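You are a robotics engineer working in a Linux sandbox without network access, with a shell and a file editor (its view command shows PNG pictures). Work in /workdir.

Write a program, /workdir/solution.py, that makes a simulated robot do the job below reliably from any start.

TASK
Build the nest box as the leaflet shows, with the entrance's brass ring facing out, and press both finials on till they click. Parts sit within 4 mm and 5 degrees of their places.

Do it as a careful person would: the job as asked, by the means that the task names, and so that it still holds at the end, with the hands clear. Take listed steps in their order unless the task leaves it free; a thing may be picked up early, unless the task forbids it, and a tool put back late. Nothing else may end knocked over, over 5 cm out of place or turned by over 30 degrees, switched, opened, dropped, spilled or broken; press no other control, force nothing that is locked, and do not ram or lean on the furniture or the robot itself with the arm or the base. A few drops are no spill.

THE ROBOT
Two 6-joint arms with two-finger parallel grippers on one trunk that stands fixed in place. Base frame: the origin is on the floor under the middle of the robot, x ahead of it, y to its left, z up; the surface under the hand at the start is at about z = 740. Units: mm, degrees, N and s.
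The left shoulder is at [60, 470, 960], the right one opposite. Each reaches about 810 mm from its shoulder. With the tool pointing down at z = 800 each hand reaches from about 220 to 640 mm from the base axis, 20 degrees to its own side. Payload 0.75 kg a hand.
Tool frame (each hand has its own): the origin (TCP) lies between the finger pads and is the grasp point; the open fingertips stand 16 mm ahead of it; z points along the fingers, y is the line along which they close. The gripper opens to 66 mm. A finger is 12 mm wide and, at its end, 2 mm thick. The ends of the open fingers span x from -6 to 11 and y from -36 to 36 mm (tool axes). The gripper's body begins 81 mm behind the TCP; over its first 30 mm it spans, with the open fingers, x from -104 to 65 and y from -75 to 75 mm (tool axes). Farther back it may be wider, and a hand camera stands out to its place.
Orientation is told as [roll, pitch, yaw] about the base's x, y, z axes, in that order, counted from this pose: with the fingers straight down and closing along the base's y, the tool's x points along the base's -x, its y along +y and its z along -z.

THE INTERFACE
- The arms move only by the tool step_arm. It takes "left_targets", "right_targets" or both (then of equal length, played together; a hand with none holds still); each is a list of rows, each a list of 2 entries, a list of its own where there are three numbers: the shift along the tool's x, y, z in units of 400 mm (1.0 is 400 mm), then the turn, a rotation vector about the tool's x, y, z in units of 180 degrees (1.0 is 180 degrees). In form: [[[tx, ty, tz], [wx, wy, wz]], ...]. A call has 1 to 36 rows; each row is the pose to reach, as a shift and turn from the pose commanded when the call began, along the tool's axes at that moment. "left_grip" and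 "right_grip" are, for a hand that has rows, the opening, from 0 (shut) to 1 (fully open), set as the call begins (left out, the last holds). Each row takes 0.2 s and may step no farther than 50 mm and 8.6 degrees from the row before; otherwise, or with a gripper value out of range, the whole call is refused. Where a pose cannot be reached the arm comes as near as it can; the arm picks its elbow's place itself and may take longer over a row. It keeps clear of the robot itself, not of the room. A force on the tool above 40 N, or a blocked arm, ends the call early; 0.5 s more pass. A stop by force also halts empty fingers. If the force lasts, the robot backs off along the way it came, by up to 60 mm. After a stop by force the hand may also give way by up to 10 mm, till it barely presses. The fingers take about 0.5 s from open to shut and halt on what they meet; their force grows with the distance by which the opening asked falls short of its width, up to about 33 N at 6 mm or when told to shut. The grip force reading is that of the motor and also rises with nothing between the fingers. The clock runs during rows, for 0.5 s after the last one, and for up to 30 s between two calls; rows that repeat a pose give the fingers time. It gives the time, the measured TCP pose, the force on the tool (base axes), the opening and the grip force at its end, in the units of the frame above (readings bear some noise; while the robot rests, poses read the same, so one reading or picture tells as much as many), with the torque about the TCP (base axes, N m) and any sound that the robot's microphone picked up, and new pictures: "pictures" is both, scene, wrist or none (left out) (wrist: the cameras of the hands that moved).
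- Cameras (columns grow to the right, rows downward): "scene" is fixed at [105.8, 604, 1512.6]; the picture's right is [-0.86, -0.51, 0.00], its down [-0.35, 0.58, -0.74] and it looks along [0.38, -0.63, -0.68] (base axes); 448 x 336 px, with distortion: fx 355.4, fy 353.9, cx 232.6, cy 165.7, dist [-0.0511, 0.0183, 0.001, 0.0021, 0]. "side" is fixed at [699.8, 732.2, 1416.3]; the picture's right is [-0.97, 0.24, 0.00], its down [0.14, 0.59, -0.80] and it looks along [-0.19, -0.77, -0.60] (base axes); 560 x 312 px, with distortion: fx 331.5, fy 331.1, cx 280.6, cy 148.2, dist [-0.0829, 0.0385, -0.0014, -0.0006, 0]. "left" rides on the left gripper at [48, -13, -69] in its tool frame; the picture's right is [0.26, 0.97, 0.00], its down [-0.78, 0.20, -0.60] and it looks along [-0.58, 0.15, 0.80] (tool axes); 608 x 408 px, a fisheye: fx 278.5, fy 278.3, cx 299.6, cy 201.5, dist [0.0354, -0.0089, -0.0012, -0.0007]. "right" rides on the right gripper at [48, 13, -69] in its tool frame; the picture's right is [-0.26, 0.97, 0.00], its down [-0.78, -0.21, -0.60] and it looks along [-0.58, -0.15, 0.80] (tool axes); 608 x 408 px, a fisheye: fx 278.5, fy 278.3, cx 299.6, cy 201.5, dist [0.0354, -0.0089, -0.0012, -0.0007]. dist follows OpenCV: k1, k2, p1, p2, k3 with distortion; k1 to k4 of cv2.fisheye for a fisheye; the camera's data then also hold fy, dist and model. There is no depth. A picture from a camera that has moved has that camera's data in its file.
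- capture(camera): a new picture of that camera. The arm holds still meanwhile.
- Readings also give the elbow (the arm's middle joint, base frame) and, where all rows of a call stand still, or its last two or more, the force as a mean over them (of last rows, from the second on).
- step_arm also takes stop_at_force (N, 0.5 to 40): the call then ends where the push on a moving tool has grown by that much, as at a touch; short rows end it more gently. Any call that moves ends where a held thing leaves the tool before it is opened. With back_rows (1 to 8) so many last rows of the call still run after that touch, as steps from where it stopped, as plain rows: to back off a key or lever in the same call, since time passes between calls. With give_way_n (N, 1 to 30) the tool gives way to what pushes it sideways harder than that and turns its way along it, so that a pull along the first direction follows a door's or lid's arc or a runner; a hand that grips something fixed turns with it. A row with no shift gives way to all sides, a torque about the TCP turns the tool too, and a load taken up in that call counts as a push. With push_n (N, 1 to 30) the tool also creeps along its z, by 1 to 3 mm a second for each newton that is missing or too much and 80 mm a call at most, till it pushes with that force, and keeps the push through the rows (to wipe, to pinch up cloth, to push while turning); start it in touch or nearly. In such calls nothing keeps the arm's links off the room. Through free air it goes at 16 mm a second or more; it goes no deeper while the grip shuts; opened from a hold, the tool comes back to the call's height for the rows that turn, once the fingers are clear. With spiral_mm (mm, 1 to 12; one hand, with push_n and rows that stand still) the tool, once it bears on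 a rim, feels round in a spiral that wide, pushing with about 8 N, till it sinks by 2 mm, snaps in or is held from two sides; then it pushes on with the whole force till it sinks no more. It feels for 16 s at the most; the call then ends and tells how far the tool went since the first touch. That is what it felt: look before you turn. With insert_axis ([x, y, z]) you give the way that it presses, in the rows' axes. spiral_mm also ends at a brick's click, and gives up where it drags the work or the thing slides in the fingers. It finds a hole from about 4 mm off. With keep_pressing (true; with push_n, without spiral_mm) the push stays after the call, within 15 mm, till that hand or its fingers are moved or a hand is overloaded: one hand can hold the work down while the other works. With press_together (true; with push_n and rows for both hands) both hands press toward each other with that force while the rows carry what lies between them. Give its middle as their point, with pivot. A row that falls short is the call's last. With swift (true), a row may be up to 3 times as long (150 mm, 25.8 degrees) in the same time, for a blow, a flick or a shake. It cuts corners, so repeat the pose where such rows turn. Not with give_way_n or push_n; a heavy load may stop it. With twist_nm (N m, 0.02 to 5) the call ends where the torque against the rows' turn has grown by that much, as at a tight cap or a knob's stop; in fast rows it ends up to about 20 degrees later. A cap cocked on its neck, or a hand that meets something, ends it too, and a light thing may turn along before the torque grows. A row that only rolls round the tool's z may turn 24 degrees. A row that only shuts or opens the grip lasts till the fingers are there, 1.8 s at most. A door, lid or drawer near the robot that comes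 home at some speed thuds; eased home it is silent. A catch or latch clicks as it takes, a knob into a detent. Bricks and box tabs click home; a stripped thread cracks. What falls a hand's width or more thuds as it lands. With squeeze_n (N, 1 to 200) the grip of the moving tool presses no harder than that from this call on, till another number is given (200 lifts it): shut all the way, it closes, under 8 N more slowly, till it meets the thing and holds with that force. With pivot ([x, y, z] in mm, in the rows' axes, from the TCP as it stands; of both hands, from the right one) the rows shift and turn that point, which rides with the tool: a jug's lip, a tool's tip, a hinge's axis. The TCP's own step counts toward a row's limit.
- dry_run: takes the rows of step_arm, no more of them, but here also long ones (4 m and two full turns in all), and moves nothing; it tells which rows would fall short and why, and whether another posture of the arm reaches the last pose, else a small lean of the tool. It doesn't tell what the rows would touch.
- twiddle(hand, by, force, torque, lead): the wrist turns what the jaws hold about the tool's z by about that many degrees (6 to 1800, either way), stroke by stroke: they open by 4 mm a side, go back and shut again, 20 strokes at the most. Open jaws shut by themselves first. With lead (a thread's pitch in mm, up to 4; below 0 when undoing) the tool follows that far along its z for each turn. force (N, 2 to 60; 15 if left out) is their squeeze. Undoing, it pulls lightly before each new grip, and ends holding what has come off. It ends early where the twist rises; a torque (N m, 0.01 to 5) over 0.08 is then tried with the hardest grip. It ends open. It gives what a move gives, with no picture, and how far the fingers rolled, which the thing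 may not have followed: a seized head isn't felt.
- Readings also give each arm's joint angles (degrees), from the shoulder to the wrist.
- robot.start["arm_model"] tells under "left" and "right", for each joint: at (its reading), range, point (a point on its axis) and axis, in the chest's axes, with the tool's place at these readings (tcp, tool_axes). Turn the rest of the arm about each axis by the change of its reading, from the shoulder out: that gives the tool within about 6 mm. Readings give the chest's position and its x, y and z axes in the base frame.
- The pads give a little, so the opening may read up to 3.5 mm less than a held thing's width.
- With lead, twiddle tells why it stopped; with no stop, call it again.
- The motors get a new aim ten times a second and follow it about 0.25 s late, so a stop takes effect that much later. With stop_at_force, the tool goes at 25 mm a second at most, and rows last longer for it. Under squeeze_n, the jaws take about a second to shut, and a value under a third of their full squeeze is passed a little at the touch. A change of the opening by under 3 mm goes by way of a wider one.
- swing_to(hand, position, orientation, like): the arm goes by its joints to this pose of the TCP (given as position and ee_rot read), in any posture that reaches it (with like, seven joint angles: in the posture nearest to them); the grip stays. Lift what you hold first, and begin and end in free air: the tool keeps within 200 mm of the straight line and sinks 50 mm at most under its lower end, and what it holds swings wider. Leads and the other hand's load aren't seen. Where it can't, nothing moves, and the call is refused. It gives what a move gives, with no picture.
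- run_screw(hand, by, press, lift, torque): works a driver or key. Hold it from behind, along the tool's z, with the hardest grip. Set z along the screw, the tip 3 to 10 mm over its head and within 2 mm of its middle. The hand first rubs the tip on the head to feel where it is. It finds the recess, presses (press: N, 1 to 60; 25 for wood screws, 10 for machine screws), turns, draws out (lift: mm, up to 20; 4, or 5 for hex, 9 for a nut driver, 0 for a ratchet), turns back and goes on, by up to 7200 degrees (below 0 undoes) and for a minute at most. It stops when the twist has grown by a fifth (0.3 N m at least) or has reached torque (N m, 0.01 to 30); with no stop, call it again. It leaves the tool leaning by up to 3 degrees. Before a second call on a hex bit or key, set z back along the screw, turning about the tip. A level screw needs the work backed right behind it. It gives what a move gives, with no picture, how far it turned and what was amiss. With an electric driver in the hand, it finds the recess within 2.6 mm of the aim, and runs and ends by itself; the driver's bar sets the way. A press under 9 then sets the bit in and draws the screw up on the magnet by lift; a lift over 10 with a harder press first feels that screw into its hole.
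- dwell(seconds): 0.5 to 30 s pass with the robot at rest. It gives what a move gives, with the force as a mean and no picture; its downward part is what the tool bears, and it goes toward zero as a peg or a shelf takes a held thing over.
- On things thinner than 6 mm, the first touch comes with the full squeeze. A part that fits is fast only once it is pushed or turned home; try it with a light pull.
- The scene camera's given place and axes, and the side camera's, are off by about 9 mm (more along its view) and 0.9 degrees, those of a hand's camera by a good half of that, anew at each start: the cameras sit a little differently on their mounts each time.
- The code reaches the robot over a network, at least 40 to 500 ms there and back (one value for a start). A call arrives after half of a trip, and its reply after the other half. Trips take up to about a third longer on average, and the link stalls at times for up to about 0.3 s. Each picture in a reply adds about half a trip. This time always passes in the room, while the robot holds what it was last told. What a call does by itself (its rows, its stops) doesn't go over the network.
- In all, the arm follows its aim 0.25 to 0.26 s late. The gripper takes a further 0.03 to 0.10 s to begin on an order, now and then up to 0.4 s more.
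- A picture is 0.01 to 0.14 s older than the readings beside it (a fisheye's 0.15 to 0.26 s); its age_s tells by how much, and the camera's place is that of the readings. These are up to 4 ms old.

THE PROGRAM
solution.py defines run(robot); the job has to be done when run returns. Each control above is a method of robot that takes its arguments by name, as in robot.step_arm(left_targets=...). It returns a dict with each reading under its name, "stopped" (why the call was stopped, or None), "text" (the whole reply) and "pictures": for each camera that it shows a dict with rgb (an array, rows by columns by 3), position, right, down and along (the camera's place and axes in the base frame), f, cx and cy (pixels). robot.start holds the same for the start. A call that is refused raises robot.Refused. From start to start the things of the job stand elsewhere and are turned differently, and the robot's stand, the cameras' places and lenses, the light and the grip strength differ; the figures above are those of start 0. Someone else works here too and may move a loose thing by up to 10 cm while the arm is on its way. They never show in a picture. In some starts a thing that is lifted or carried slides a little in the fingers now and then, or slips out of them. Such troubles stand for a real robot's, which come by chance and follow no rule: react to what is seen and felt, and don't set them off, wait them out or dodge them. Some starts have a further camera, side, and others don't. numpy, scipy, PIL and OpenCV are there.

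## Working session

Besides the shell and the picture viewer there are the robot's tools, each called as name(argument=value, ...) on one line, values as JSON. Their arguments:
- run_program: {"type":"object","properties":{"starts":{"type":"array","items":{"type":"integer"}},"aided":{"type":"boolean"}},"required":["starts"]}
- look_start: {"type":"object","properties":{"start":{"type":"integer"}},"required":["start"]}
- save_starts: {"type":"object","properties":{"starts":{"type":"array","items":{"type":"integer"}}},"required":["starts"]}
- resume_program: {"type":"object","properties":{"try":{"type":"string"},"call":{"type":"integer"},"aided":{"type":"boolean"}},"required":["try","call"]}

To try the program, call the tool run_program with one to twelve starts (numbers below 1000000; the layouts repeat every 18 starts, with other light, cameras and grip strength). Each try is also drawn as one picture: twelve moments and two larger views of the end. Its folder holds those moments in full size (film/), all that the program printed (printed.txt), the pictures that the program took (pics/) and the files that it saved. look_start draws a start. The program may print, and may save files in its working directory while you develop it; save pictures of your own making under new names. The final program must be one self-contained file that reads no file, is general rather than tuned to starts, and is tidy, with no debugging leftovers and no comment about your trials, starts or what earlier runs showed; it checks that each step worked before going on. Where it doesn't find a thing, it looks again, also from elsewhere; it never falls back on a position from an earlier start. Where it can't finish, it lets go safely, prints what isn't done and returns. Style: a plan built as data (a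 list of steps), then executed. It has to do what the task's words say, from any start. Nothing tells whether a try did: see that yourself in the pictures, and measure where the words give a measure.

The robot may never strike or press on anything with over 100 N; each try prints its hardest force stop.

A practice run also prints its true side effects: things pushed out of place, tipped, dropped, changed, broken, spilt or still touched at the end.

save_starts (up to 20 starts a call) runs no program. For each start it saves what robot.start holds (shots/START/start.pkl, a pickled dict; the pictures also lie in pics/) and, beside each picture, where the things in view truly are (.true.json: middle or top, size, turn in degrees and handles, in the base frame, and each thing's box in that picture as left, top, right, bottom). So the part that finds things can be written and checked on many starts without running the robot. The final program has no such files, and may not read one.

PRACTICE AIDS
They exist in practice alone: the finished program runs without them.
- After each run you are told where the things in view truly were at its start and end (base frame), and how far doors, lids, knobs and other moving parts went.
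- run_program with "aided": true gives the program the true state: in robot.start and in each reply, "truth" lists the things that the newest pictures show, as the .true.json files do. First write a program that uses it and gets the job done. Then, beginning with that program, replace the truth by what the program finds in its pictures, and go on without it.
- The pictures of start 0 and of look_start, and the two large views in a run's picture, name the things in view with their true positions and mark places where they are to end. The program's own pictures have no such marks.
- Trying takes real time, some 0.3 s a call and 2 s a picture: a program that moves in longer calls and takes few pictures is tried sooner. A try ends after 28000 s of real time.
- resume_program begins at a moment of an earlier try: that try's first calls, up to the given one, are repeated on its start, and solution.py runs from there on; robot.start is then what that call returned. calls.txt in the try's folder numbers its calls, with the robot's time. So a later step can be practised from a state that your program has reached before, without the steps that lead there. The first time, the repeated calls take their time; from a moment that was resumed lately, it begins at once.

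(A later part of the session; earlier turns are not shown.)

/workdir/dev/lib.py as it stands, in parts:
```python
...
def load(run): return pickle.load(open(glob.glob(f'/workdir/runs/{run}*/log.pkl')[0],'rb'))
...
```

```bash
cd /workdir; cat src/i_grips.py; cat src/c_kin.py
```

```text
# ---------------------------------------------------------------- grips and places

X, Y = np.eye(3)[:2]
PAD = np.array([3.0, 0.0, 8.0])


class Grip:
    """The tool's pose in a part's frame. A loose grip will only do to bring the part nearer."""

    def __init__(self, T, width, price, loose, spare):
        self.T, self.width, self.price, self.loose = T, width, price, loose
        self.open, self.loosed = min(OPEN, width + spare), width + 8


def pinches(point, closing, ahead, tilts, width, price=0.0, loose=False, spare=16):
    grips = []
    for tilt, y in itertools.product(tilts, (closing, -closing)):
        z = turn(closing * tilt) @ ahead
        T = pose(point, np.array([np.cross(y, z), y, z]).T) @ pose(-PAD)
        grips.append(Grip(T, width, price + (tilt / 40) ** 2, loose, spare))
    return grips


def around(point, tilts, width, **how):
    return [g for yaw in range(0, 360, 15) for g in pinches(point, rz(yaw) @ Y, -UP, tilts, width, **how)]


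TILTS = (0, 12, -12, 24, -24, 36, -36, 48, -48, 60, -60, 72, -72)
WALL_GRIPS = [g for x, z in itertools.product((0, 12, -12, 24, -24), (119, 127, 131))
              for g in pinches((x, 0, z), Y, -UP, TILTS, 8, (x / 16) ** 2 + ((z - 119) / 8) ** 2)]
WALL_GRIPS += [g for x in (36, -36) for g in pinches((x, 0, 119), Y, -UP, TILTS, 8, 2, loose=True)]
GRIPS = {
    'post': [g for closing, z in itertools.product((X, Y), (106, 72, 128))
             for g in pinches((0, 0, z), closing, -UP, TILTS, 28, abs(z - 106) / 12, loose=z > 110)],
    'wall': WALL_GRIPS, 'entrance': WALL_GRIPS,
    'gable': pinches((0, 0, 42), Y, -UP, TILTS, 24) + around((0, 0, 84), (20, 40, 60), 7.7, price=3, loose=True),
    'roof': [g for end, inset in itertools.product((1, -1), (4, 12))
             for g in pinches((0, 0, 55 + end * (55 - inset)), Y, -end * UP, TILTS, 10, 1 - inset / 12)],
    'ridge': [g for x in (0, 25, -25, 65, -65)
              for g in pinches((x, 0, 14), Y, -UP, TILTS, 46, (x / 25) ** 2, loose=abs(x) > 30)],
    'finial': around((0, 0, 13), (0, 15, 30, 45, 60), 22),
    'perch': pinches((-19, 0, 4), Y, -UP, (-14, -24, -36), 13.2)
    + pinches((-19, 0, 4), Y, -UP, (0, 18, 36, -50), 13.2, loose=True),
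    'floor': [g for quarter, y in itertools.product(range(0, 360, 90), (PITCH, -PITCH))
              for g in pinches(rz(quarter) @ [72, y, 18], rz(quarter) @ X, -UP, (0, 12, -12, 24, -24), 16, spare=8)],
}
GRIPS = {kind: [g for g in grips if gap_between(SHAPES['palm'], g.T, SHAPES[kind], np.eye(4), 12) > 10]
         for kind, grips in GRIPS.items()}
HALF_TURN = [np.eye(4), pose(R=rz(180))]
SAME = {
    'floor': [np.eye(4)], 'post': [np.eye(4)], 'entrance': [np.eye(4)], 'wall': HALF_TURN, 'gable': HALF_TURN,
    'ridge': HALF_TURN, 'roof': HALF_TURN + [pose((0, 0, 110), rx(180)) @ T for T in HALF_TURN],
    'finial': [pose(R=rz(a)) for a in range(0, 360, 15)], 'perch': [pose(R=rx(a)) for a in range(0, 360, 15)],
}


class Place:
    """Where a part sits in the floor board's frame. It goes in along axis by depth; its points meet parts of the
    kind onto. It may be let go while it is short of its seat by slack."""

    def __init__(self, kind, T, axis, depth, points, onto, slack=3.2):
        self.kind, self.T, self.axis, self.depth, self.onto, self.slack = kind, T, unit(axis), depth, onto, slack
        self.mouth = apply(T, points) - self.axis * depth

    def at(self, out):
        return shifted(self.T, -self.axis * out)

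    def frame(self, world):
        """The floor board's pose, bent to suit where the mating parts truly stand."""
        floor = world.of_kind('floor')[0]
        mates = [body for body in world.of_kind(self.onto) if body.home is not None]
        if not mates:
            return floor.pose()
        mates = [min(mates, key=lambda body: norm(apply(body.home, body.shape.middle) - p)) for p in self.mouth]
        found = np.array([apply(mate.local @ inv(mate.home), p) for mate, p in zip(mates, self.mouth)])
        R = turn(np.degrees(np.cross(unit(self.mouth[-1] - self.mouth[0]), unit(found[-1] - found[0]))))
        return floor.pose() @ pose(found.mean(0), R) @ pose(-self.mouth.mean(0))


class Berth(Place):
    """The slot in a rack that a part came from."""

    def __init__(self, kind, rack, T):
        points = [(0, 0, -16)] if kind == 'post' else [(46, 0, 0), (-46, 0, 0)]
        super().__init__(kind, T, -UP, 16 if kind == 'post' else 20, points, None)
        self.rack = rack

    def frame(self, world):
        return self.rack.pose()


def post_place(x, y):
    return Place('post', pose((x * PITCH, y * PITCH, 18), rz(math.degrees(math.atan2(y, x)) + 135)), -UP, 16,
                 [(0, 0, -16)], None)


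def wall_place(kind, yaw):
    return Place(kind, pose(R=rz(yaw)) @ pose((0, -PITCH, 18)), -UP, 140, [(46, 0, 0), (-46, 0, 0)], 'post')


def gable_place(x):
    return Place('gable', pose((x * PITCH, 0, 158), rz(90)), -UP, 12, [(PITCH, 0, 0), (-PITCH, 0, 0)], 'post')


def roof_place(y):
    out, up = unit([0, y, 1]), unit([0, -y, 1])
    T = pose([0, y * 53.9, 190.1] + 5 * out - 55 * up, np.array([np.cross(out, up), out, up]).T)
    return Place('roof', T, -out, 15, [(PITCH, -5, 55), (-PITCH, -5, 55)], 'gable')


def finial_place(x):
    return Place('finial', pose((x * PITCH, 0, 251)), -UP, 10, [(0, 0, 0)], 'gable')


PERCH_PLACE = Place('perch', pose((-60, 0, 78)), X, 16, [(16, 0, 0)], 'entrance')
RIDGE_PLACE = Place('ridge', pose((0, 0, 229)), -UP, 32, [(PITCH, 0, 0), (-PITCH, 0, 0)], 'gable', slack=7)
HOUSE = Shape().box((-95, -80, 0), (80, 80, 160), edges=False).prism(
    [(-100, 150), (100, 150), (0, 270)], -88, 88, axes=(1, 2, 0), edges=False).finish(15)
REACH_BACK, LIFT, HOVER = 50.0, 40.0, 4.5


def backed(T, part=1.0):
    """Where the hand waits before it takes the grip T, and where it goes after letting go."""
    T = np.array(T)
    way = unit(0.6 * (UP - T[..., 2:3, 1] * T[..., :3, 1]) - T[..., :3, 2])
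    T[..., :3, 3] += part * REACH_BACK * way
    return T


class Station:
    """Where a hand takes or leaves a part. Each of the ways is a row of the part's poses that ends at rest. With a
    site, the hand also keeps clear of the house that is to stand there."""

    def __init__(self, world, part, ways, tight=False, site=None):
        self.world, self.part, self.ways, self.tight, self.site = world, part, np.array(ways), tight, site
        self.grips, self.known, self.rooms = GRIPS[part.kind], {}, {}
        tools = self.ways[:, ::-1, None] @ np.array([grip.T for grip in self.grips])
        self.tools = np.concatenate([tools, backed(tools[:, :1], 0.4), backed(tools[:, :1])], 1)
        self.price = {arm: arm.strain(self.tools).max(1) for arm in world.arms}

    def room(self, arm):
        if arm not in self.rooms:
            planned = [] if self.site is None else [(HOUSE, self.site, 0.0)]
            self.rooms[arm] = Room(self.world, arm, [self.part], (), planned)
        return self.rooms[arm]

    def fits(self, arm, T, width):
        room, hand = self.room(arm), arm.hand(T, width)
        if self.tight and self.part.kind == 'roof':
            # The lower finger stays against the board as the hand opens, and may just brush the other board.
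            hand = arm.hand(T, 5.0)
        return room.gap(hand[:2], 2.0, 0.8) >= 0.8 and room.gap(hand[2:] + arm.links(arm.solve(T)), 9.0, 8.0) >= 8

    def free(self, arm, way, number):
        """Whether the arm and its hand are clear of everything with this grip."""
        if (arm, way, number) not in self.known:
            grip = self.grips[number]
            width = grip.loosed if self.tight else grip.open
            self.known[arm, way, number] = all(self.fits(arm, T, width) for T in self.tools[way, :, number])
        return self.known[arm, way, number]


def resting(world, part, T, site=None):
    return Station(world, part, [[shifted(T, UP * LIFT) @ same, T @ same] for same in SAME[part.kind]], site=site)


def seat(world, part, place, frame):
    outs = (place.depth + HOVER + RUN, place.depth / 2, 0)
    return Station(world, part, [[frame @ place.at(out) @ same for out in outs] for same in SAME[part.kind]], True)


Move = collections.namedtuple('Move', 'price part arm grip way')


def firm(arm, grip):
    return not grip.loose


def anyhow(arm, grip):
    return True


def prices(source, target, allowed):
    return np.array([source.price[arm][0] + target.price[arm]
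                     + [grip.price if allowed(arm, grip) else np.inf for grip in source.grips]
                     for arm in source.world.arms])


def moves(source, target, allowed=firm, limit=1000):
    """Yields the moves from source to target in one grip, the best first."""
    total = prices(source, target, allowed)
    for index in np.argsort(total, None)[:min(limit, np.isfinite(total).sum())]:
        side, way, number = np.unravel_index(index, total.shape)
        arm = source.world.arms[side]
        if source.free(arm, 0, number) and target.free(arm, way, number):
            yield Move(total[side, way, number], source.part, arm, source.grips[number], way)


def cheapest(*arguments):
    return next(moves(*arguments), None)


def arms_apart(T, *both):
    """Whether the arms of two moves keep clear of each other while both grip the part at T."""
    ours, theirs = (move.arm.bulk(move.arm.solve(T @ move.grip.T), move.grip.open) for move in both)
    return all(gap_between(*a, *b, 21) > 20 for a, b in itertools.product(ours, theirs))


def passing(source, target, allowed):
    """The price, the two moves and the pose in the air by which a part goes from one hand to the other."""
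    world, part, options = source.world, source.part, []
    rolls = (90, -90) if part.kind == 'roof' else (0,)
    for x, z, roll, yaw in itertools.product((300, 370), (900, 980, 1060), rolls, range(0, 360, 30)):
        T = pose((x, 0, z), rz(yaw) @ rx(roll)) @ pose(-part.shape.middle)
        if source.room(world.arms[0]).gap([(part.shape, T)]) > 25:
            air = Station(world, part, [[T]])
            least = prices(source, air, anyhow).min((1, 2))[::-1] + prices(air, target, allowed).min((1, 2))
            options.append((least.min(), world.arms[1 - least.argmin()], air, T))
    best = (math.inf, None, None, None)
    for least, giver, air, T in sorted(options, key=lambda option: option[0]):
        if least + 2 >= best[0]:
            break
        takes = moves(air, target, lambda arm, grip: arm is not giver and allowed(arm, grip), 150)
        for second in itertools.islice(takes, 6):
            gives = moves(source, air, lambda arm, grip: arm is giver
                          and norm(apply(grip.T, PAD) - apply(second.grip.T, PAD)) > 34, 60)
            first = next((move for move in gives if arms_apart(T, move, second)), None)
            if first and first.price + second.price < best[0]:
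                best = (first.price + second.price, first, second, T)
    return best


# ---------------------------------------------------------------- room on the table

SITE, SITE_YAW = np.array([365.0, 45.0]), -5.0


def on_table(world, outline, margin):
    return depth_in(world.table, outline).min() >= margin


def site_for(world):
    """Where both arms can work on the floor board, with its mortises over the table and nothing fixed in its way."""
    floor, best = world.of_kind('floor')[0], (math.inf, None)
    outlines = [footprint(body.shape, body.pose()) for body in world.of_kind('leaflet', *RACKS)]
    yaw = max(SITE_YAW, yaw_of(floor.pose()) - 25)
    for x, y in itertools.product(range(330, 500, 5), range(-60, 121, 5)):
        T = pose((x, y, TABLE), rz(yaw))
        if on_table(world, apply(T, np.pad(CORNERS, ((0, 0), (0, 1)))), 8):
            there, swept = footprint(floor.shape, T), footprint(floor.shape, floor.pose(), T)
            price = (((x, y) - SITE) ** 2 / [600, 400]).sum()
            price += sum(max(0.0, 25 - apart(outline, there)) ** 2 / 30 + 100 * (apart(outline, swept) < 0)
                         for outline in outlines)
            best = min(best, (price, T), key=lambda option: option[0])
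    if best[1] is None:
        raise Trouble('no room on the table to build')
    return best[1]


def in_way(world, part, site, swept):
    """Whether a loose part lies where the floor board has to pass, or too near the site to be taken later."""
    outline = footprint(part.shape, part.pose())
    if apart(outline, swept) < 12:
        return True
    if apart(outline, footprint(HOUSE, site)) > 90:
        return False
    later = resting(world, part, part.pose(), site)
    move = cheapest(later, later, anyhow)
    return move is None or move.price > 6


def free_spots(world, part, area):
    """Poses on the table where the part would lie clear of the area and of all else, the handiest first."""
    others = [footprint(body.shape, body.pose()) for body in world.bodies if body is not part] + [area]
    yaws = {'finial': [0], 'perch': [-40, -10, 20]}.get(part.kind, range(0, 180, 30))
    spots = []
    for x, y, yaw in itertools.product(range(250, 641, 30), range(-570, 631, 30), yaws):
        T = pose((x, y, TABLE - part.shape.low[2]), rz(yaw))
        outline = footprint(part.shape, T)
        if math.hypot(x - 60, abs(y) - 470) < 640 and on_table(world, outline, 10):
            if all(apart(outline, other) > 22 for other in others):
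                room = min(apart(outline, other) for other in others)
                spots.append((norm(T[:2, 3] - part.middle()[:2]) / 200 + 80 / room, T))
    return sorted(spots, key=lambda spot: spot[0])


def staging(world, part, place, frame, area):
    """The price, a move that sets the part down where it can well be taken for its place, and that spot."""
    source, target = resting(world, part, part.pose()), seat(world, part, place, frame)
    spots, rated, detour = free_spots(world, part, area), [], 12
    for price, T in spots[:80] + spots[80::1 + len(spots) // 160]:
        spot = resting(world, part, T, frame)
        least = price + prices(source, spot, anyhow).min() + min(detour, prices(spot, target, firm).min())
        rated.append((least, price, spot, T))
    best = (math.inf, None, None)
    for least, price, spot, T in sorted(rated, key=lambda option: option[0]):
        if least + 1 >= best[0]:
            break
        first = cheapest(source, spot, anyhow, 200)
        if first:
            second = cheapest(spot, target, firm, 200)
            price += first.price + min(detour, second.price if second else detour)
            best = min(best, (price, first, T @ SAME[part.kind][first.way]), key=lambda option: option[0])
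    return best


# ---------------------------------------------------------------- the arms' geometry

UPPER, BEND, FORE, HAND = math.hypot(300, 60), math.degrees(math.atan2(60, 300)), 300.0, 199.8
LOWEST = np.array([-170.0, -95.0, 36.0, -165.0, 16.0, -168.0])
HIGHEST = np.array([170.0, 67.0, 170.0, 165.0, 121.0, 168.0])
LEVER = np.array([9.0, 9.0, 7.0, 3.0, 3.5, 1.5])
ARM_DOUBT = np.array([3, 3, 2, 0.3, 0.3, 0.3] + [1.5, 1.2, 1.2, 2, 2, 2] + [0.25] * 3 + [4, 4, 4, 0.3, 0.3, 0.3]
                     + [0.45, 0.45, 0.45, 0.1, 0.1, 0.1])
BASE, ZERO, SAG, MOUNT, WOBBLE = slice(0, 6), slice(6, 12), slice(12, 15), slice(15, 21), slice(21, 27)


class Arm:
    """Joint angles are those of the motors; error holds what parts the true hand and its camera from them."""

    def __init__(self, name, start, first):
        self.name, self.side = name, -1.0 if name == 'left' else 1.0
        self.shoulder = np.array([60.0, -470.0 * self.side, 960.0])
        self.slot = slice(first, first + len(ARM_DOUBT))
        self.error = np.zeros(len(ARM_DOUBT))
        self.lens = inv(self.read_pose(start)) @ camera_pose(start['pictures'][name])
        self.read(start)
        self.held = self.grip = None
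        self.command, self.heading = self.q.copy(), np.zeros(6)
        self.table_tone = np.log([115.0, 118.0, 108.0])

    def read_pose(self, reply):
        roll, pitch, yaw = reply[self.name + '_ee_rot']
        return pose(reply[self.name + '_position'], rz(yaw) @ ry(pitch) @ rx(roll) @ DOWN)

    def read(self, reply):
        read = np.array(reply[self.name + '_joint angles'])[[0, 1, 3, 4, 5, 6]]
        q = self.solve_plain(self.read_pose(reply))
        self.q = q if (np.abs(q - read) < 1.5).all() else read
        self.width = reply[self.name + '_gripper_width']
        self.force = np.array(reply.get(self.name + '_mean force', reply[self.name + '_force']))

    def chain(self, q):
        """The joints' places and axes, and the tool's pose, for a flawless arm."""
        A = rz(self.side * q[0])
        elbow = self.shoulder + A @ ry(q[1] + BEND)[:, 2] * UPPER
        B = A @ ry(q[1] + q[2])
        wrist = elbow + B[:, 2] * FORE
        C = B @ rz(self.side * q[3]) @ ry(q[4])
        places = np.array([self.shoulder, self.shoulder, elbow, wrist, wrist, wrist])
        axes = np.array([self.side * UP, A[:, 1], A[:, 1], self.side * B[:, 2], C[:, 1], self.side * C[:, 2]])
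        return places, axes, pose(wrist + C[:, 2] * HAND, C @ rz(self.side * q[5]))

    def solve_plain(self, T):
        """The joint angles of a flawless arm for one pose or many; not a number where out of reach."""
        w = T[..., :3, 3] - HAND * T[..., :3, 2] - self.shoulder
        d = norm(w)
        d = np.where((d > 50) & (d < UPPER + FORE - 0.5), d, np.nan)
        heading, lean = np.arctan2(w[..., 1], w[..., 0]), np.arccos(w[..., 2] / d)
        upper = lean - np.arccos((UPPER ** 2 + d * d - FORE ** 2) / (2 * UPPER * d)) - math.radians(BEND)
        fore = lean + np.arccos((FORE ** 2 + d * d - UPPER ** 2) / (2 * FORE * d))
        c, s, cf, sf = (f(angle)[..., None] for angle in (heading, fore) for f in (np.cos, np.sin))
        out, y = c * T[..., 0, :3] + s * T[..., 1, :3], c * T[..., 1, :3] - s * T[..., 0, :3]
        x, z = cf * out - sf * T[..., 2, :3], sf * out + cf * T[..., 2, :3]
        q = [self.side * heading, upper, fore - upper, self.side * np.arctan2(y[..., 2], x[..., 2]),
             np.arccos(z[..., 2].clip(-1, 1)), self.side * np.arctan2(z[..., 1], -z[..., 0])]
        return np.degrees(np.stack(q, -1))

    @staticmethod
    def loads(q):
        """How much the arm's weight bends each of three joints."""
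        q = np.radians(q)
        upper, fore = np.sin(q[..., 1] + math.radians(BEND)), np.sin(q[..., 1] + q[..., 2])
        hand = np.sin(q[..., 1] + q[..., 2] + q[..., 4])
        L = np.zeros(q.shape + (3,))
        L[..., 1, 0], L[..., 2, 1], L[..., 4, 2] = 0.8 * upper + 0.5 * fore + 0.1 * hand, fore + 0.2 * hand, hand
        return L

    def offsets(self, q):
        return self.error[ZERO] + self.loads(q) @ self.error[SAG]

    def stand(self):
        return pose(self.shoulder) @ nudge(self.error[BASE]) @ pose(-self.shoulder)

    def tool(self, q=None):
        q = self.q if q is None else q
        return self.stand() @ self.chain(q + self.offsets(q))[2] @ nudge(self.error[WOBBLE])

    def mount(self):
        return self.lens @ nudge(self.error[MOUNT])

    def camera(self, q=None):
        return self.tool(q) @ self.mount()

    def solve_all(self, T):
        """The motor angles that truly bring the tool to each pose."""
        q = self.solve_plain(inv(self.stand()) @ T @ inv(nudge(self.error[WOBBLE])))
        return q - self.offsets(q)

    def solve(self, T, spare=0.0):
        q = self.solve_all(T)
        return q if ((q >= LOWEST + spare) & (q <= HIGHEST - spare)).all() else None

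    def strain(self, T):
        """For each pose, a price that rises near the joints' limits and is endless past them."""
        q = self.solve_all(T)
        room = np.minimum(q - LOWEST, HIGHEST - q)
        price = (1 - room / [20, 10, 28, 25, 18, 25]).clip(0) ** 2 @ [10, 10, 10, 10, 6, 10] + np.abs(q[..., 3]) / 90
        return np.where((room > 2).all(-1), price, np.inf)

    def rates(self, q, about):
        """How a degree of each joint shifts the point about and turns the tool, in the base's axes."""
        places, axes, _ = self.chain(q + self.offsets(q))
        return np.vstack([np.radians(np.cross(axes, about - places)).T, axes.T])

    def sway(self, size):
        """How the tool's twist in the base frame follows from the state."""
        J = np.zeros((6, size))
        own = J[:, self.slot]
        own[:, BASE], own[:, ZERO] = adjoint(pose(self.shoulder)), self.rates(self.q, np.zeros(3))
        own[:, SAG], own[:, WOBBLE] = own[:, ZERO] @ self.loads(self.q), adjoint(self.tool())
        return J

    def hand(self, T, width):
        return [(SHAPES['finger+'], T @ pose((0, width / 2, 0))), (SHAPES['finger-'], T @ pose((0, -width / 2, 0))),
                (SHAPES['palm'], T)]

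    def links(self, q):
        places, axes, _ = self.chain(q + self.offsets(q))
        along = unit(np.diff(places[1:4], axis=0))
        return [(SHAPES['link'], pose(p, np.array([np.cross(axes[1], z), axes[1], z]).T))
                for p, z in zip(places[1:3], along)]

    def bulk(self, q, width):
        return self.hand(self.tool(q), width) + self.links(q)


def aim(place, heading, tilt=0.0, roll=0.0):
    """A tool pose whose fingers lean from straight down toward heading; roll 180 puts the camera on top."""
    return pose(place, rz(heading) @ ry(-tilt) @ DOWN @ rz(roll))
```

```bash
cd /workdir; cat src/e_find.py; cat dev/dbg.py dev/aid.py dev/mk.sh dev/replay.py dev/t13.py dev/sum.sh; ls dev
```

```text
# ---------------------------------------------------------------- finding things

RACKS = {'post rack': ('post', [(x, 0, 20) for x in (-97.5, -32.5, 32.5, 97.5)], (-14, -14, 0), (14, 14, 140)),
         'wall rack': ('wall', [(0, y, 8) for y in (-75, -25, 25, 75)], (-47.5, -4, 20), (47.5, 4, 139)),
         'roof rack': ('roof', [(0, y, 8) for y in (-25, 25)], (-88, -5, 20), (88, 5, 110))}
LYING = {'perch': 6.6, 'gable': 0.0, 'ridge': 0.0, 'finial': 0.0}
ANYWHERE = np.array([[180, -600], [880, -600], [880, 650], [180, 650]], np.float32)


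def footprint(shape, *poses):
    return cv2.convexHull(np.vstack([apply(T, shape.corners)[:, :2] for T in poses]).astype(np.float32))[:, 0]


def apart(a, b):
    """About how far two convex outlines lie apart; below 0 where they overlap."""
    ways = unit(np.vstack([np.roll(outline, 1, 0) - outline for outline in (a, b)])[:, ::-1] * [1, -1])
    a, b = a @ ways.T, b @ ways.T
    return np.maximum(a.min(0) - b.max(0), b.min(0) - a.max(0)).max()


def depth_in(outline, points):
    """How far each point lies inside the convex outline."""
    inward = unit(np.roll(outline, -1, 0) - outline)[:, ::-1] * [-1, 1]
    return (points[..., :2] @ inward.T - (outline * inward).sum(1)).min(-1)


def table_grid(step, low=ANYWHERE.min(0), high=ANYWHERE.max(0)):
    return np.moveaxis(np.mgrid[low[0]:high[0]:step, low[1]:high[1]:step, TABLE:TABLE + 1][..., 0], 0, -1)


class View:
    """A picture and its readings. For each colour, a map tells where that colour is, where the bare table is, and
    where nothing can be told."""

    def __init__(self, arm, shot, reply):
        self.arm, self.shot, self.reply = arm, shot, reply
        self.tone = np.log(cv2.GaussianBlur(shot.rgb.astype(np.float32), (0, 0), 0.8) + 8)

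    def settle(self, world):
        """Notes where the camera is and blanks what is already known."""
        arm, shot = self.arm, self.shot
        self.back = inv(arm.camera()).astype(np.float32)
        self.open = np.zeros(shot.rgb.shape[:2], np.float32)
        cv2.circle(self.open, shot.centre.astype(int), 292, 1, -1)
        for shape, back, margin in world.screens(arm):
            self.blank(shape, inv(back), 3 if margin < 0 else 12)
        pixels = self.pixels(table_grid(12, (330, -400), (640, 450)))
        tones = shot.sample(self.tone, pixels)[shot.sample(self.open, pixels) > 0.9]
        if len(tones) > 60:
            arm.table_tone = np.median(tones[tones[:, 0] - tones[:, 1] < np.percentile(tones[:, 0] - tones[:, 1], 70)], 0)
        r, g, b = np.moveaxis(self.tone - arm.table_tone, -1, 0)
        warm, blue, light = r - g, b - g, (r + g + b) / 3
        self.colours = {'table': (np.abs(warm) < 0.08) & (blue < 0.05) & (light < 0.33) & (light > -0.8),
                        'white': (np.abs(warm - 0.05) < 0.08) & (light > 0.33), 'teal': warm < -0.2,
                        'wood': (warm > 0.13) & (warm < 0.62), 'red': warm > 0.62}

    def blank(self, shape, T, margin):
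        for corners in shape.hulls:
            ends = apply(T, corners)
            points = np.vstack([(ends + (ends[:, None] - ends) * part).reshape(-1, 3) for part in (0.25, 0.5)] + [ends])
            points = points[points[:, 2] > 0.25 * norm(points)]
            if len(points):
                hull = cv2.convexHull(self.shot.project(points).astype(np.int32))
                cv2.fillConvexPoly(self.open, hull, 0)
                cv2.polylines(self.open, [hull], True, 0, margin)

    def pixels(self, points):
        return self.shot.project(points.astype(np.float32) @ self.back[:3, :3].T + self.back[:3, 3]).astype(np.float32)

    def liking(self, colour):
        return self.open * (np.where(self.colours[colour], 1, -0.3) - 0.9 * self.colours['table']).astype(np.float32)


def table_outline(views):
    grid = table_grid(6)
    votes = sum(view.shot.sample(view.open * (view.colours['table'] - np.float32(0.3)), view.pixels(grid))
                for view in views)
    labels = cv2.connectedComponents(cv2.morphologyEx((votes > 0.5).astype(np.uint8), cv2.MORPH_OPEN, np.ones((5, 5))))[1]
    bare = (labels > 0) & (np.bincount(labels.ravel())[labels] > 150)
    if not bare.any():
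        raise Trouble('the table is not in sight')
    return cv2.convexHull(grid[bare][:, :2].astype(np.float32))[:, 0]


class Likeness:
    """What a thing looks like as it rests on the table; it looks the same again after a turn by period."""

    def __init__(self, shape, colour, period, rest=np.eye(4), coloured=slice(None)):
        self.shape, self.colour, self.period, self.rest = shape, colour, period, rest
        hulls = shape.hulls[coloured]
        random, sizes = np.random.default_rng(0), np.array([ConvexHull(h).area for h in hulls])
        picks = [hulls[i] for i in random.choice(len(hulls), 60, p=sizes / sizes.sum())]
        self.inner = np.array([random.dirichlet(np.full(len(h), 1.5 / len(h))) @ h * 0.8 + 0.2 * h.mean(0) for h in picks])
        outline = footprint(shape, rest)
        ways = circle((0, 0, 0), UP, 1, 16)[:, :2]
        self.halo = apply(inv(rest), np.pad(outline[(outline @ ways.T).argmax(0)] + 12 * ways, ((0, 0), (0, 1))))
        self.step = float(np.clip(shape.radius / 11, 6, 18))

    def poses(self, spots):
        """The poses for rows of x, y and yaw."""
        T = np.tile(pose((0, 0, TABLE)), (len(spots), 1, 1))
        c, s = np.cos(np.radians(spots[:, 2])), np.sin(np.radians(spots[:, 2]))
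        T[:, :2, 3], T[:, 0, 0], T[:, 1, 1], T[:, 1, 0], T[:, 0, 1] = spots[:, :2], c, c, s, -s
        return (T @ self.rest).astype(np.float32)

    def pixels(self, view, spots, points):
        T = self.poses(spots)
        return view.pixels(points.astype(np.float32) @ T[:, :3, :3].transpose(0, 2, 1) + T[:, None, :3, 3])

    def by_colour(self, views, spots, count=60):
        return np.array([view.shot.sample(view.like, self.pixels(view, spots, self.inner[:count])).mean(1)
                         for view in views])

    def rate(self, views, spots, blur):
        """For each view and spot, how well the colour and the edges agree, and how much bare table lies around."""
        colour, edges, halo = self.by_colour(views, spots), [], []
        for view in views:
            eye = apply(inv(view.back @ self.poses(spots[:1])[0]), np.zeros(3))
            points, tangents, _ = self.shape.outline(eye, 0.01)
            if blur < 4:
                keep = ~self.shape.hides(eye, points)
                points, tangents = points[keep], tangents[keep]
            pick = np.linspace(0, len(points) - 1, 90).astype(int)
            pixels, ends = (self.pixels(view, spots, points[pick] + k * tangents[pick]) for k in (0, 1))
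            u, v = np.moveaxis(unit(ends - pixels), -1, 0)
            grain = view.shot.sample(view.shot.grain(blur), pixels)
            agree = (grain[..., 0] * (v * v - u * u) - grain[..., 1] * 2 * u * v) * blur ** 0.5
            edges.append((agree * view.shot.sample(view.open, pixels)).mean(1))
            halo.append(view.shot.sample(view.open * view.colours['table'], self.pixels(view, spots, self.halo)).mean(1))
        return colour, np.array(edges), np.array(halo)

    def score(self, views, spots, blur):
        colour, edges, halo = self.rate(views, spots, blur)
        return (colour + 2 * edges + 0.5 * halo).sum(0)

    def hunt(self, views, table, taken=()):
        """The best pose on the table clear of the outlines taken, its score, and its best marks in any one view."""
        for view in views:
            view.like = view.liking(self.colour)
        spots = table_grid(self.step, table.min(0), table.max(0)).reshape(-1, 3) * [1, 1, 0]
        spots = spots[depth_in(table, spots) > 14]
        for outline in taken:
            spots = spots[depth_in(outline, spots) < 0]
        yaws = np.arange(0, self.period, math.degrees(self.step / self.shape.radius))
        rough = np.max([self.by_colour(views, spots + [0, 0, yaw], 8).sum(0) for yaw in yaws[::1 + len(yaws) // 5]], 0)
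        spots = spots[np.argsort(-rough)[:min(300, (rough > 0.1).sum())]]
        if not len(spots):
            return None, 0, np.zeros(3)
        spots = (spots[:, None] + np.outer(yaws, UP)).reshape(-1, 3)
        spots = spots[np.argsort(-self.by_colour(views, spots, 20).sum(0))[:1200]]
        spots = spots[np.argsort(-self.score(views, spots, 4))]
        found, random = [], np.random.default_rng(0)
        size = np.array([1, 1, 57 / self.shape.radius]) * self.step
        while len(spots) and len(found) < 6:
            best = spots[0]
            spots = spots[norm((spots - best) / size) > 2.5]
            for share in (0.6, 0.3, 0.12):
                tries = np.vstack([best, best + share * size * random.normal(size=(80, 3))])
                scores = self.score(views, tries, 2)
                best = tries[scores.argmax()]
            found.append((scores.max(), best))
        score, best = max(found, key=lambda option: option[0])
        marks = np.array(self.rate(views, best[None], 2))[..., 0]
        return self.poses(best[None])[0].astype(float), score, marks[:, (marks[0] + 2 * marks[1]).argmax()]


def rack_likeness(name):
    kind, places, low, high = RACKS[name]
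    shape = Shape().box(SHAPES[name].low, SHAPES[name].high)
    for place in np.array(places):
        shape.box(place + low, place + high)
    return Likeness(shape.finish(), 'teal' if kind == 'roof' else 'wood', 180, coloured=slice(kind == 'roof', None))


PANEL = Shape().prism([(-76, 0), (-73, 0), (79, 264), (76, 264)], -215, 215, axes=(0, 2, 1)).finish(40)
LIKENESS = {name: rack_likeness(name) for name in RACKS} | {
    'leaflet': Likeness(PANEL, 'white', 360), 'floor': Likeness(SHAPES['floor'], 'wood', 90),
    'gable': Likeness(SHAPES['gable'], 'wood', 180), 'ridge': Likeness(SHAPES['ridge'], 'white', 180),
    'finial': Likeness(SHAPES['finial'], 'red', 1),
    'perch': Likeness(SHAPES['perch'], 'wood', 360, pose((9, 0, LYING['perch'])))}
import pickle, time, os
np.set_printoptions(suppress=True,linewidth=200,precision=1)
class Tap:
    def __init__(s,robot): s.r=robot; s.start=robot.start; s.Refused=robot.Refused; s.log=[('start',{},robot.start)]
    def __getattr__(s,n):
        def f(**kw):
            r=getattr(s.r,n)(**kw); s.log.append((n,kw,r))
            odd=[k for k in r if not k.startswith(('left_','right_','chest','left joints','right joints','stopped in')) and k not in('time','text','stopped','pictures','truth','taken','stops so far')]
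            if r.get('stopped') or odd: note('  !',r.get('stopped'),{k:r[k] for k in odd})
            return r
        return f
def keep(d,name):
    w=d.world; st=dict(cov=w.cov,table=w.table,arms=[{k:v for k,v in a.__dict__.items() if k not in('held','grip')} for a in w.arms],
        bodies=[(b.kind,b.local,None if b.holder is None else b.holder.name if isinstance(b.holder,Arm) else w.bodies.index(b.holder),b.home) for b in w.bodies])
    pickle.dump(st,open(name+'.pkl','wb')); note('KEPT',name,'time',d.reply['time'])
def note(*a):
    def f(x): return round(float(x),2) if isinstance(x,float) else tuple(map(f,x)) if isinstance(x,tuple) else x
    with open('notes.txt','a') as o: print(len(TAPPED.log)-1,*map(f,a),file=o)
    if a[0]=='STEP': keep(D,f'k{a[1]}')
    if a[0]=='STEP' and a[1]==globals().get('LAST',99): raise SystemExit
Plain,plain_run=Builder,run
class Builder(Plain):
    def __init__(d,r):
        global D
        D=d; Plain.__init__(d,r)
    def look(d,arm):
        v=Plain.look(d,arm); n=len(d.robot.log)-1
        cv2.imwrite(f'o{n:04d}.jpg',overlay(d.world,arm,v.shot,1.5,f'{n} {arm.name}')[...,::-1])
        bad=[f'{b.kind}:{b.fit*100:.0f}/{b.seen}' for b in d.world.bodies if b.seen>25 and b.fit<.5]
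        if bad: note('   poor',*bad)
        return v
def run(robot):
    global TAPPED
    TAPPED=Tap(robot); t0=time.time(); pickle.dump(robot.start,open('start.pkl','wb'))
    try: plain_run(TAPPED)
    except SystemExit: pass
    except Exception as e:
        import traceback; note(traceback.format_exc()); print('FAILED',repr(e))
    finally:
        keep(D,'last'); pickle.dump(TAPPED.log,open('log.pkl','wb')); print('real',round(time.time()-t0),'cpu',round(time.process_time()))
def truth_scene(things):
    out=[];posts=[];walls=[];roofs=[]
    for t in things:
        n=t['name'];c=np.array(t['centre'],float);y=t['yaw']
        if 'floor' in n: out.append(['floor',pose(c-[0,0,9],rz(y))])
        elif 'post' in n: out.append(['post',pose(c-[0,0,68],rz(y))]);posts.append(c)
        elif 'wall' in n: out.append(['entrance' if 'entr' in n else 'wall',pose(c-[0,0,69],rz(y))]);walls.append(c)
        elif 'gable' in n: out.append(['gable',pose([c[0],c[1],740],rz(y))])
        elif 'roof' in n: out.append(['roof',pose(c-[0,0,55])]);roofs.append(c)
        elif 'ridge' in n: out.append(['ridge',pose([c[0],c[1],740],rz(y))])
        elif 'finial' in n: out.append(['finial',pose([c[0],c[1],740])])
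        elif 'perch' in n: out.append(['perch',pose([c[0],c[1],746.6],rz(y+90))@pose([9,0,0])])
    if len(posts)==4: out.append(['post rack',pose([*np.mean(posts,0)[:2],740])])
    if len(walls)==4: out.append(['wall rack',pose([*np.mean(walls,0)[:2],740])])
    if len(roofs)==2: out.append(['roof rack',pose([*np.mean(roofs,0)[:2],740])])
    return out
def seed(world,things):
    for k,T in truth_scene(things):
        d=np.array([.7,.7,.3,.5,.5,1]) if k in('post','wall','entrance','roof','perch') else ON_TABLE*.7
        world.add(k,T,d)
def overlay(world,arm,shot,z=1.5,text=''):
    im=cv2.resize(shot.rgb,None,fx=z,fy=z,interpolation=cv2.INTER_CUBIC)
    for b,t in world.traces(arm,shot,[0,1]+world.bodies,0.016).items():
        col=(0,255,255) if not isinstance(b,Body) else (0,255,0) if b.fit>=.5 else (255,0,255)
        for u,v in t.pixels: cv2.circle(im,(int((u+.5)*z*4-2),int((v+.5)*z*4-2)),3,col,-1,cv2.LINE_AA,2)
    cv2.putText(im,text,(4,16),0,.5,(255,255,0),1)
    return im
#!/bin/bash
# mk.sh experiment.py : build a development solution
cd /workdir/dev; cat ../src/[a-y]_*.py aid.py dbg.py "$@" > ../solution.py; python -m py_compile ../solution.py
"""feeds the logged replies of a run to a build of the program"""
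from lib import *
import shutil
class Over(BaseException): pass
class Replay:
    class Refused(Exception): pass
    def __init__(s,run,upto=10**9): s.log=load(run); s.start=s.log[0][2]; s.n=0; s.upto=upto
    def __getattr__(s,name):
        def f(**kw):
            s.n+=1
            if s.n>=min(len(s.log),s.upto): raise Over
            assert s.log[s.n][0]==name,(s.n,name,s.log[s.n][0])
            return s.log[s.n][2]
        return f
def build(src='/workdir/src'):
    m=types.ModuleType('prog'); sys.modules['prog']=m
    for f in sorted(glob.glob(src+'/[a-y]_*.py')): exec(compile(open(f).read(),f,'exec'),m.__dict__)
    m.note=lambda *a:None
    return m
from replay import *
m=build('/workdir/bak/src17'); R=Replay('017_start38',321)
route=m.Room.route
def r2(room,start,goal,width):
    try: return route(room,start,goal,width)
    except m.Trouble:
        pickle.dump((room,start,goal,width),open('/tmp/route38.pkl','wb')); print(start,goal,room.gap_at(start,width),room.gap_at(goal,width)); raise Over
m.Room.route=r2
try: m.run(R)
except Over: print('over',R.n)
#!/bin/bash
# one line per run: taps per part, and anything odd
for d in /workdir/runs/$1*; do echo -n "== $(basename $d): "; awk '/ FIT /{printf " %s%s%.0f",substr($3,1,2),toupper(substr($5,1,1)),$4} / PASS /{printf " H%.0f+%.0f",$4,$5} / MOVE /{printf " M-%s",substr($3,1,2)} / DRAG /{printf " D"} /  tap /{printf "%s",($NF=="IN")?"":"."} /  seated .*False/{printf "?"} / DONE /{if($3<0.5||$5>3||$6<-2)printf "[%s %s %s %s]",$1,$3,$5,$6} /snap/{printf "*";next} /RELOCATED/{printf " <%s reloc %s>",$1,$3} /TROUBLE|Error|Trouble|  ! /{printf " <%s>",substr($0,1,90)} /KEPT last/{printf " | call %s t %s\n",$1,$5}' $d/notes.txt; done
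a1.py
a2.py
a3.py
a4.py
a5.py
aid.py
allfake.sh
b3.pkl
b3b.pkl
base.py
bundle.py
c1.py
c2.py
c3.py
c4.py
c5.py
c6.py
c7.py
c8.py
cams3.pkl
dbg.py
e1.py
e10.py
e2.py
e3.py
e4.py
e5.py
e6.py
e7.py
e8.py
e9.py
expl.py
f1.py
f2.py
f3.py
fake.py
fing.pkl
fit0.py
found0.pkl
found1.pkl
found10.pkl
found12.pkl
found13.pkl
found16.pkl
found2.pkl
found3.pkl
found4.pkl
found5.pkl
found7.pkl
found8.pkl
kin0.py
lib.py
mk.sh
mont.py
off.py
pshapes.py
r.py
replay.py
shape.py
sum.sh
t1.py
t10.py
t11.py
t12.py
t13.py
t14.py
t2.py
t3.py
t4.py
t5.py
t6.py
t7.py
t8.py
t9.py
tri.py
truths.pkl
```

```bash
cd /workdir; awk '$1>=195 && $1<=275' runs/018_start50/notes.txt | cut -c1-170; cat dev/lib.py dev/mont.py
```

```text
195   width 7.1 32.7
198   held 0.99 [ 1.6 -0.1 -0.9  0.1 -0.5  0.3] 7.1
201   watched 1.0 [  2.8  -3.2 145.1 -15.7  -1.    0.4] [ 0.3  0.8 -0.6]
202   hover (0.61, -4.65)
203   felt [  1.6   1.2 126.6   0.6  -0.2   0.2]
204   held 0.97 [ 2.1 -0.  -0.8  0.6 -1.1  0.5] 7.1
204   tap [  0.9  -0.2 126.8  -0.2  -0.4  -0. ] IN
205   in 95.16 [ 0.3 -0.7 95.2  0.1  0.2  0.1] [ 2.4 -2.7  6.4]
206   in 63.16 [-0.4 -0.6 62.9  0.2  0.3 -0. ] [ 1.8 -2.   4.6]
207   in 31.16 [-0.5 -2.6 31.2 -0.1  0.3  0.3] [ 1.9 -2.   6.5]
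208   in -0.84 [-1.5 -2.7  0.9 -0.3  0.5 -0. ] [ 3.4 -2.9  7.3]
209   push 4 [-1.9 -2.   0.5 -0.3  0.5 -0.1] [-8.6  6.2  8.8] 7.1
211   watched 1.0 [ 0.8 -0.6  0.9  0.1 -0.4 -0.7] 
211   seated [ 0.8 -0.6  0.9  0.1 -0.4 -0.7] True
214 DONE 0.84 143 0.53 -0.41 [ 0.3  0.1  0.1  0.  -0.4 -0.4]
214 STEP 7
214 KEPT k7 time 554.5
214 FIT wall 0.2 left [456.4 353.9 817.4] z [ 0.2 -0.  -1. ] [ -1.3   0.  127.4]
216   sighted 0.72 178 [ 0.  0. -0. -0.  0.  0.]
218   at grip 0.17 0.47
219   width 6.7 32.6
222    poor post:7/45 post:31/160 wall:30/34
222   held 0.88 [ 1.7 -4.  -1.9 -3.4  2.8 -0.9] 6.8
225    poor post:29/241 post:26/226 wall rack:0/41 wall:43/113 wall:30/71 wall:46/90
225   watched 0.46 [  0.7   9.8 152.6  16.7   0.   -0.7] [ 0.2  0.8 -0.6]
226   hover (3.24, -9.8)
227   hover (2.36, -9.21)
228   hover (2.14, -7.93)
229   hover (1.61, -7.21)
230   felt [  4.8  -5.4 119.1  -1.5  -1.3  -0.2]
231    poor post:21/175 wall:19/55 wall:7/73 wall:21/69
231   held 0.21 [ 1.7 -4.1 -1.9 -3.4  2.8 -0.9] 6.7
231   tap [  4.8  -4.7 119.1  -1.4  -1.3  -1. ] IN
232   in 88.2 [ 3.   3.4 98.5  0.6  0.9 -0.7] [-2.6 -4.7 30. ]
233   push 4 [ 9.2  1.3 95.1  0.   0.2 -1.2] [-2.2 -5.4 23. ] 7.1
234   push 7 [20.3 -1.3 90.1 -0.7 -1.3 -1.4] [-7.8  1.2 22.9] 7.0
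236    poor floor:31/95 post rack:49/49 post:23/229 post:0/120 post:15/214 post:24/223 wall:32/112 wall:5/69 wall:36/128 ridge:14/74
236   watched 0.36 [22.8 -2.3 89.9 -0.9 -1.5 -1.7] 
237    poor wall:32/74 wall:13/111 perch:42/32
237   held 0.13 [ 1.7 -4.1 -1.9 -3.4  2.8 -0.9] 7.0
237   seated [23.7 -0.1 89.8 -0.8 -1.7  0.8] False
239    poor post:7/34 post:33/124 wall:7/69 wall:10/40 wall:11/83
239   held 0.11 [ 1.7 -4.1 -1.9 -3.4  2.8 -0.9] 7.0
242    poor floor:17/95 post:26/286 post:3/124 post:21/212 post:28/226 wall:16/151 wall:23/66 wall:36/88 ridge:49/76
242   watched 0.36 [  0.5   1.9 145.1  15.7  -0.6   0.2] 
243   hover (1.5, -3.51)
244   felt [ -1.6  -4.1 127.6  -0.9   0.1   0.7]
245    poor post:37/136 post:39/134 wall:28/51 wall:9/66 wall:42/163
245   held 0.42 [ 1.7 -4.1 -1.9 -3.4  2.8 -0.9] 7.0
245   tap [ -1.5  -4.4 127.6  -0.9   0.    0.6] IN
246   in 95.64 [-2.6 -1.3 97.9 -0.1  0.7  0.3] [ 1.1 -0.7  8.4]
247   in 63.64 [-2.1 -0.1 67.7 -0.   0.6  0.3] [-0.2 -0.2 10.3]
248   in 31.64 [-1.1  0.7 33.7 -0.   0.5 -0. ] [ 0.5 -1.4  8.2]
249   in -0.36 [-2.9  1.7  3.5  0.1  0.8 -0.3] [ 0.4 -2.7  8.4]
250   push 4 [-2.4 -1.3  1.  -0.5  0.7 -0.2] [-0.9 -0.7  7.8] 7.0
252    poor floor:12/77 post:23/224 post:14/102 post:14/169 post:27/232 wall:21/156 wall:23/96 wall:28/57 entrance:4/29 ridge:3/77
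252   watched 0.28 [-3.1 -1.6  1.  -0.6  0.8 -0.2] 
253    poor post rack:37/160 post:36/38 post:47/58 wall:13/179
253   held 0.13 [ 1.7 -4.1 -1.9 -3.4  2.8 -0.9] 7.0
253   seated [-3.  -1.2  0.7 -0.5  0.8 -0.2] True
254   ! None {'heard': 'thud'}
255   ! None {'heard': 'thud'}
256    poor floor:23/30 post:27/146 post:48/73 wall:7/44 wall:39/113
256 DONE 0.39 113 3.33 -1.29 [-3.  -1.3  0.7 -0.5  0.8 -0.2]
257    poor floor:16/82 post rack:0/42 post:25/283 post:34/103 post:26/146 post:23/227 wall:23/143 wall:25/62
257 DONE 0.83 122 35.67 3.83 [-28.7 -19.7  -6.1 -11.5   2.7   2.2]
257 TROUBLE the wall did not stay in its place
260    poor post:19/254 post:49/130 wall:12/80
260   sighted 0.12 80 [-0.  0. -0.  0. -0.  0.]
262   at grip 0.55 0.74
263   width 0.3 25.5
265 TROUBLE the fingers did not get hold of the wall
267    poor post:7/31 wall:50/104
267 TROUBLE the wall has fallen where it cannot be picked up
268 KEPT last time 684.5
import os
os.environ.setdefault('OMP_NUM_THREADS','1'); os.environ.setdefault('OPENBLAS_NUM_THREADS','1')
import glob, pickle, json, time, sys, types
_m=types.ModuleType('sol'); sys.modules['sol']=_m
for _f in sorted(glob.glob('/workdir/src/[a-y]_*.py')): exec(compile(open(_f).read(),_f,'exec'),_m.__dict__)
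globals().update({k:v for k,v in _m.__dict__.items() if not k.startswith('__')})
np.set_printoptions(suppress=True,linewidth=200,precision=2)
exec(open('/workdir/dev/aid.py').read())
def start_truth(s):
    seen={}
    for f in glob.glob(f'/workdir/shots/{s%18}/pics/*.true.json'):
        for t in json.load(open(f))['things']: seen[(t['name'],tuple(t['centre']))]=t
    return [seen[k] for k in sorted(seen)]
def save(im,f='/workdir/v/m.png'): cv2.imwrite(f,im[...,::-1])
def grid(ims,cols):
    h=max(i.shape[0] for i in ims);w=max(i.shape[1] for i in ims)
    W=np.zeros((h*((len(ims)+cols-1)//cols),w*cols,3),np.uint8)
    for k,i in enumerate(ims): W[(k//cols)*h:(k//cols)*h+i.shape[0],(k%cols)*w:(k%cols)*w+i.shape[1]]=i
    return W
def load(run): return pickle.load(open(glob.glob(f'/workdir/runs/{run}*/log.pkl')[0],'rb'))
COL=dict(floor=(230,160,70),post=(120,70,30),wall=(220,200,120),entrance=(255,220,0),gable=(240,220,170),roof=(0,160,160),ridge=(255,255,255),finial=(255,0,0),perch=(150,70,30))
def topdown(things,text='',s=.4,extra=()):
    im=np.full((int(660*s),int(1250*s),3),(70,100,90),np.uint8)
    px=lambda P:np.c_[(625-P[:,1])*s,(830-P[:,0])*s].round().astype(np.int32)
    for y in (470,-470): cv2.circle(im,tuple(px(np.array([[60,y]]))[0].tolist()),int(590*s),(100,130,160),1)
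    for k,T in sorted(things,key=lambda t:'rack' not in t[0]):
        cv2.fillConvexPoly(im,cv2.convexHull(px(apply(T,SHAPES[k].corners))),COL.get(k,(170,150,110)))
    for P in extra: cv2.polylines(im,[cv2.convexHull(px(P))],True,(255,0,255),1)
    cv2.putText(im,text,(4,16),0,.5,(255,255,0),1); im[-1]=0; im[:,-1]=0
    return im
import sys
from PIL import Image, ImageDraw
def mont(files, out, cols=3, scale=1.0, crop=None):
    ims=[Image.open(f).convert('RGB') for f in files]
    if crop: ims=[i.crop(crop) for i in ims]
    w=int(max(i.width for i in ims)*scale); h=int(max(i.height for i in ims)*scale)
    W=Image.new('RGB',(w*cols,h*((len(ims)+cols-1)//cols)))
    for k,(i,f) in enumerate(zip(ims,files)):
        i=i.resize((int(i.width*scale),int(i.height*scale)),Image.LANCZOS)
        ImageDraw.Draw(i).text((3,3),f.split('/')[-1],fill=(255,255,0))
        W.paste(i,((k%cols)*w,(k//cols)*h))
    W.save(out)
if __name__=='__main__':
    mont(sys.argv[4:],sys.argv[1],int(sys.argv[2]),float(sys.argv[3]))
```

```bash
cd /workdir/runs/018_start50; python ../../dev/mont.py /workdir/v/m.png 2 0.85 o0214.jpg o0216.jpg o0222.jpg o0225.jpg; cd /workdir/dev; python - <<'E'
from lib import *
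L=load('018_start50')
for n in (211,213,214,216,222,225,231,236):
    r=L[n][2]
    t=r.get('truth')
    if t is None: print(n,None); continue
    t=t['things'] if isinstance(t,dict) else t
    print(n,r['time'],[(x['name'][:12],np.round(x['centre']).tolist(),round(x['yaw'],1)) for x in t if 'floor' in x['name'] or 'wall' in x['name']])
E
```

```text
Traceback (most recent call last):
  File "<stdin>", line 8, in <module>
KeyError: 'time'
```

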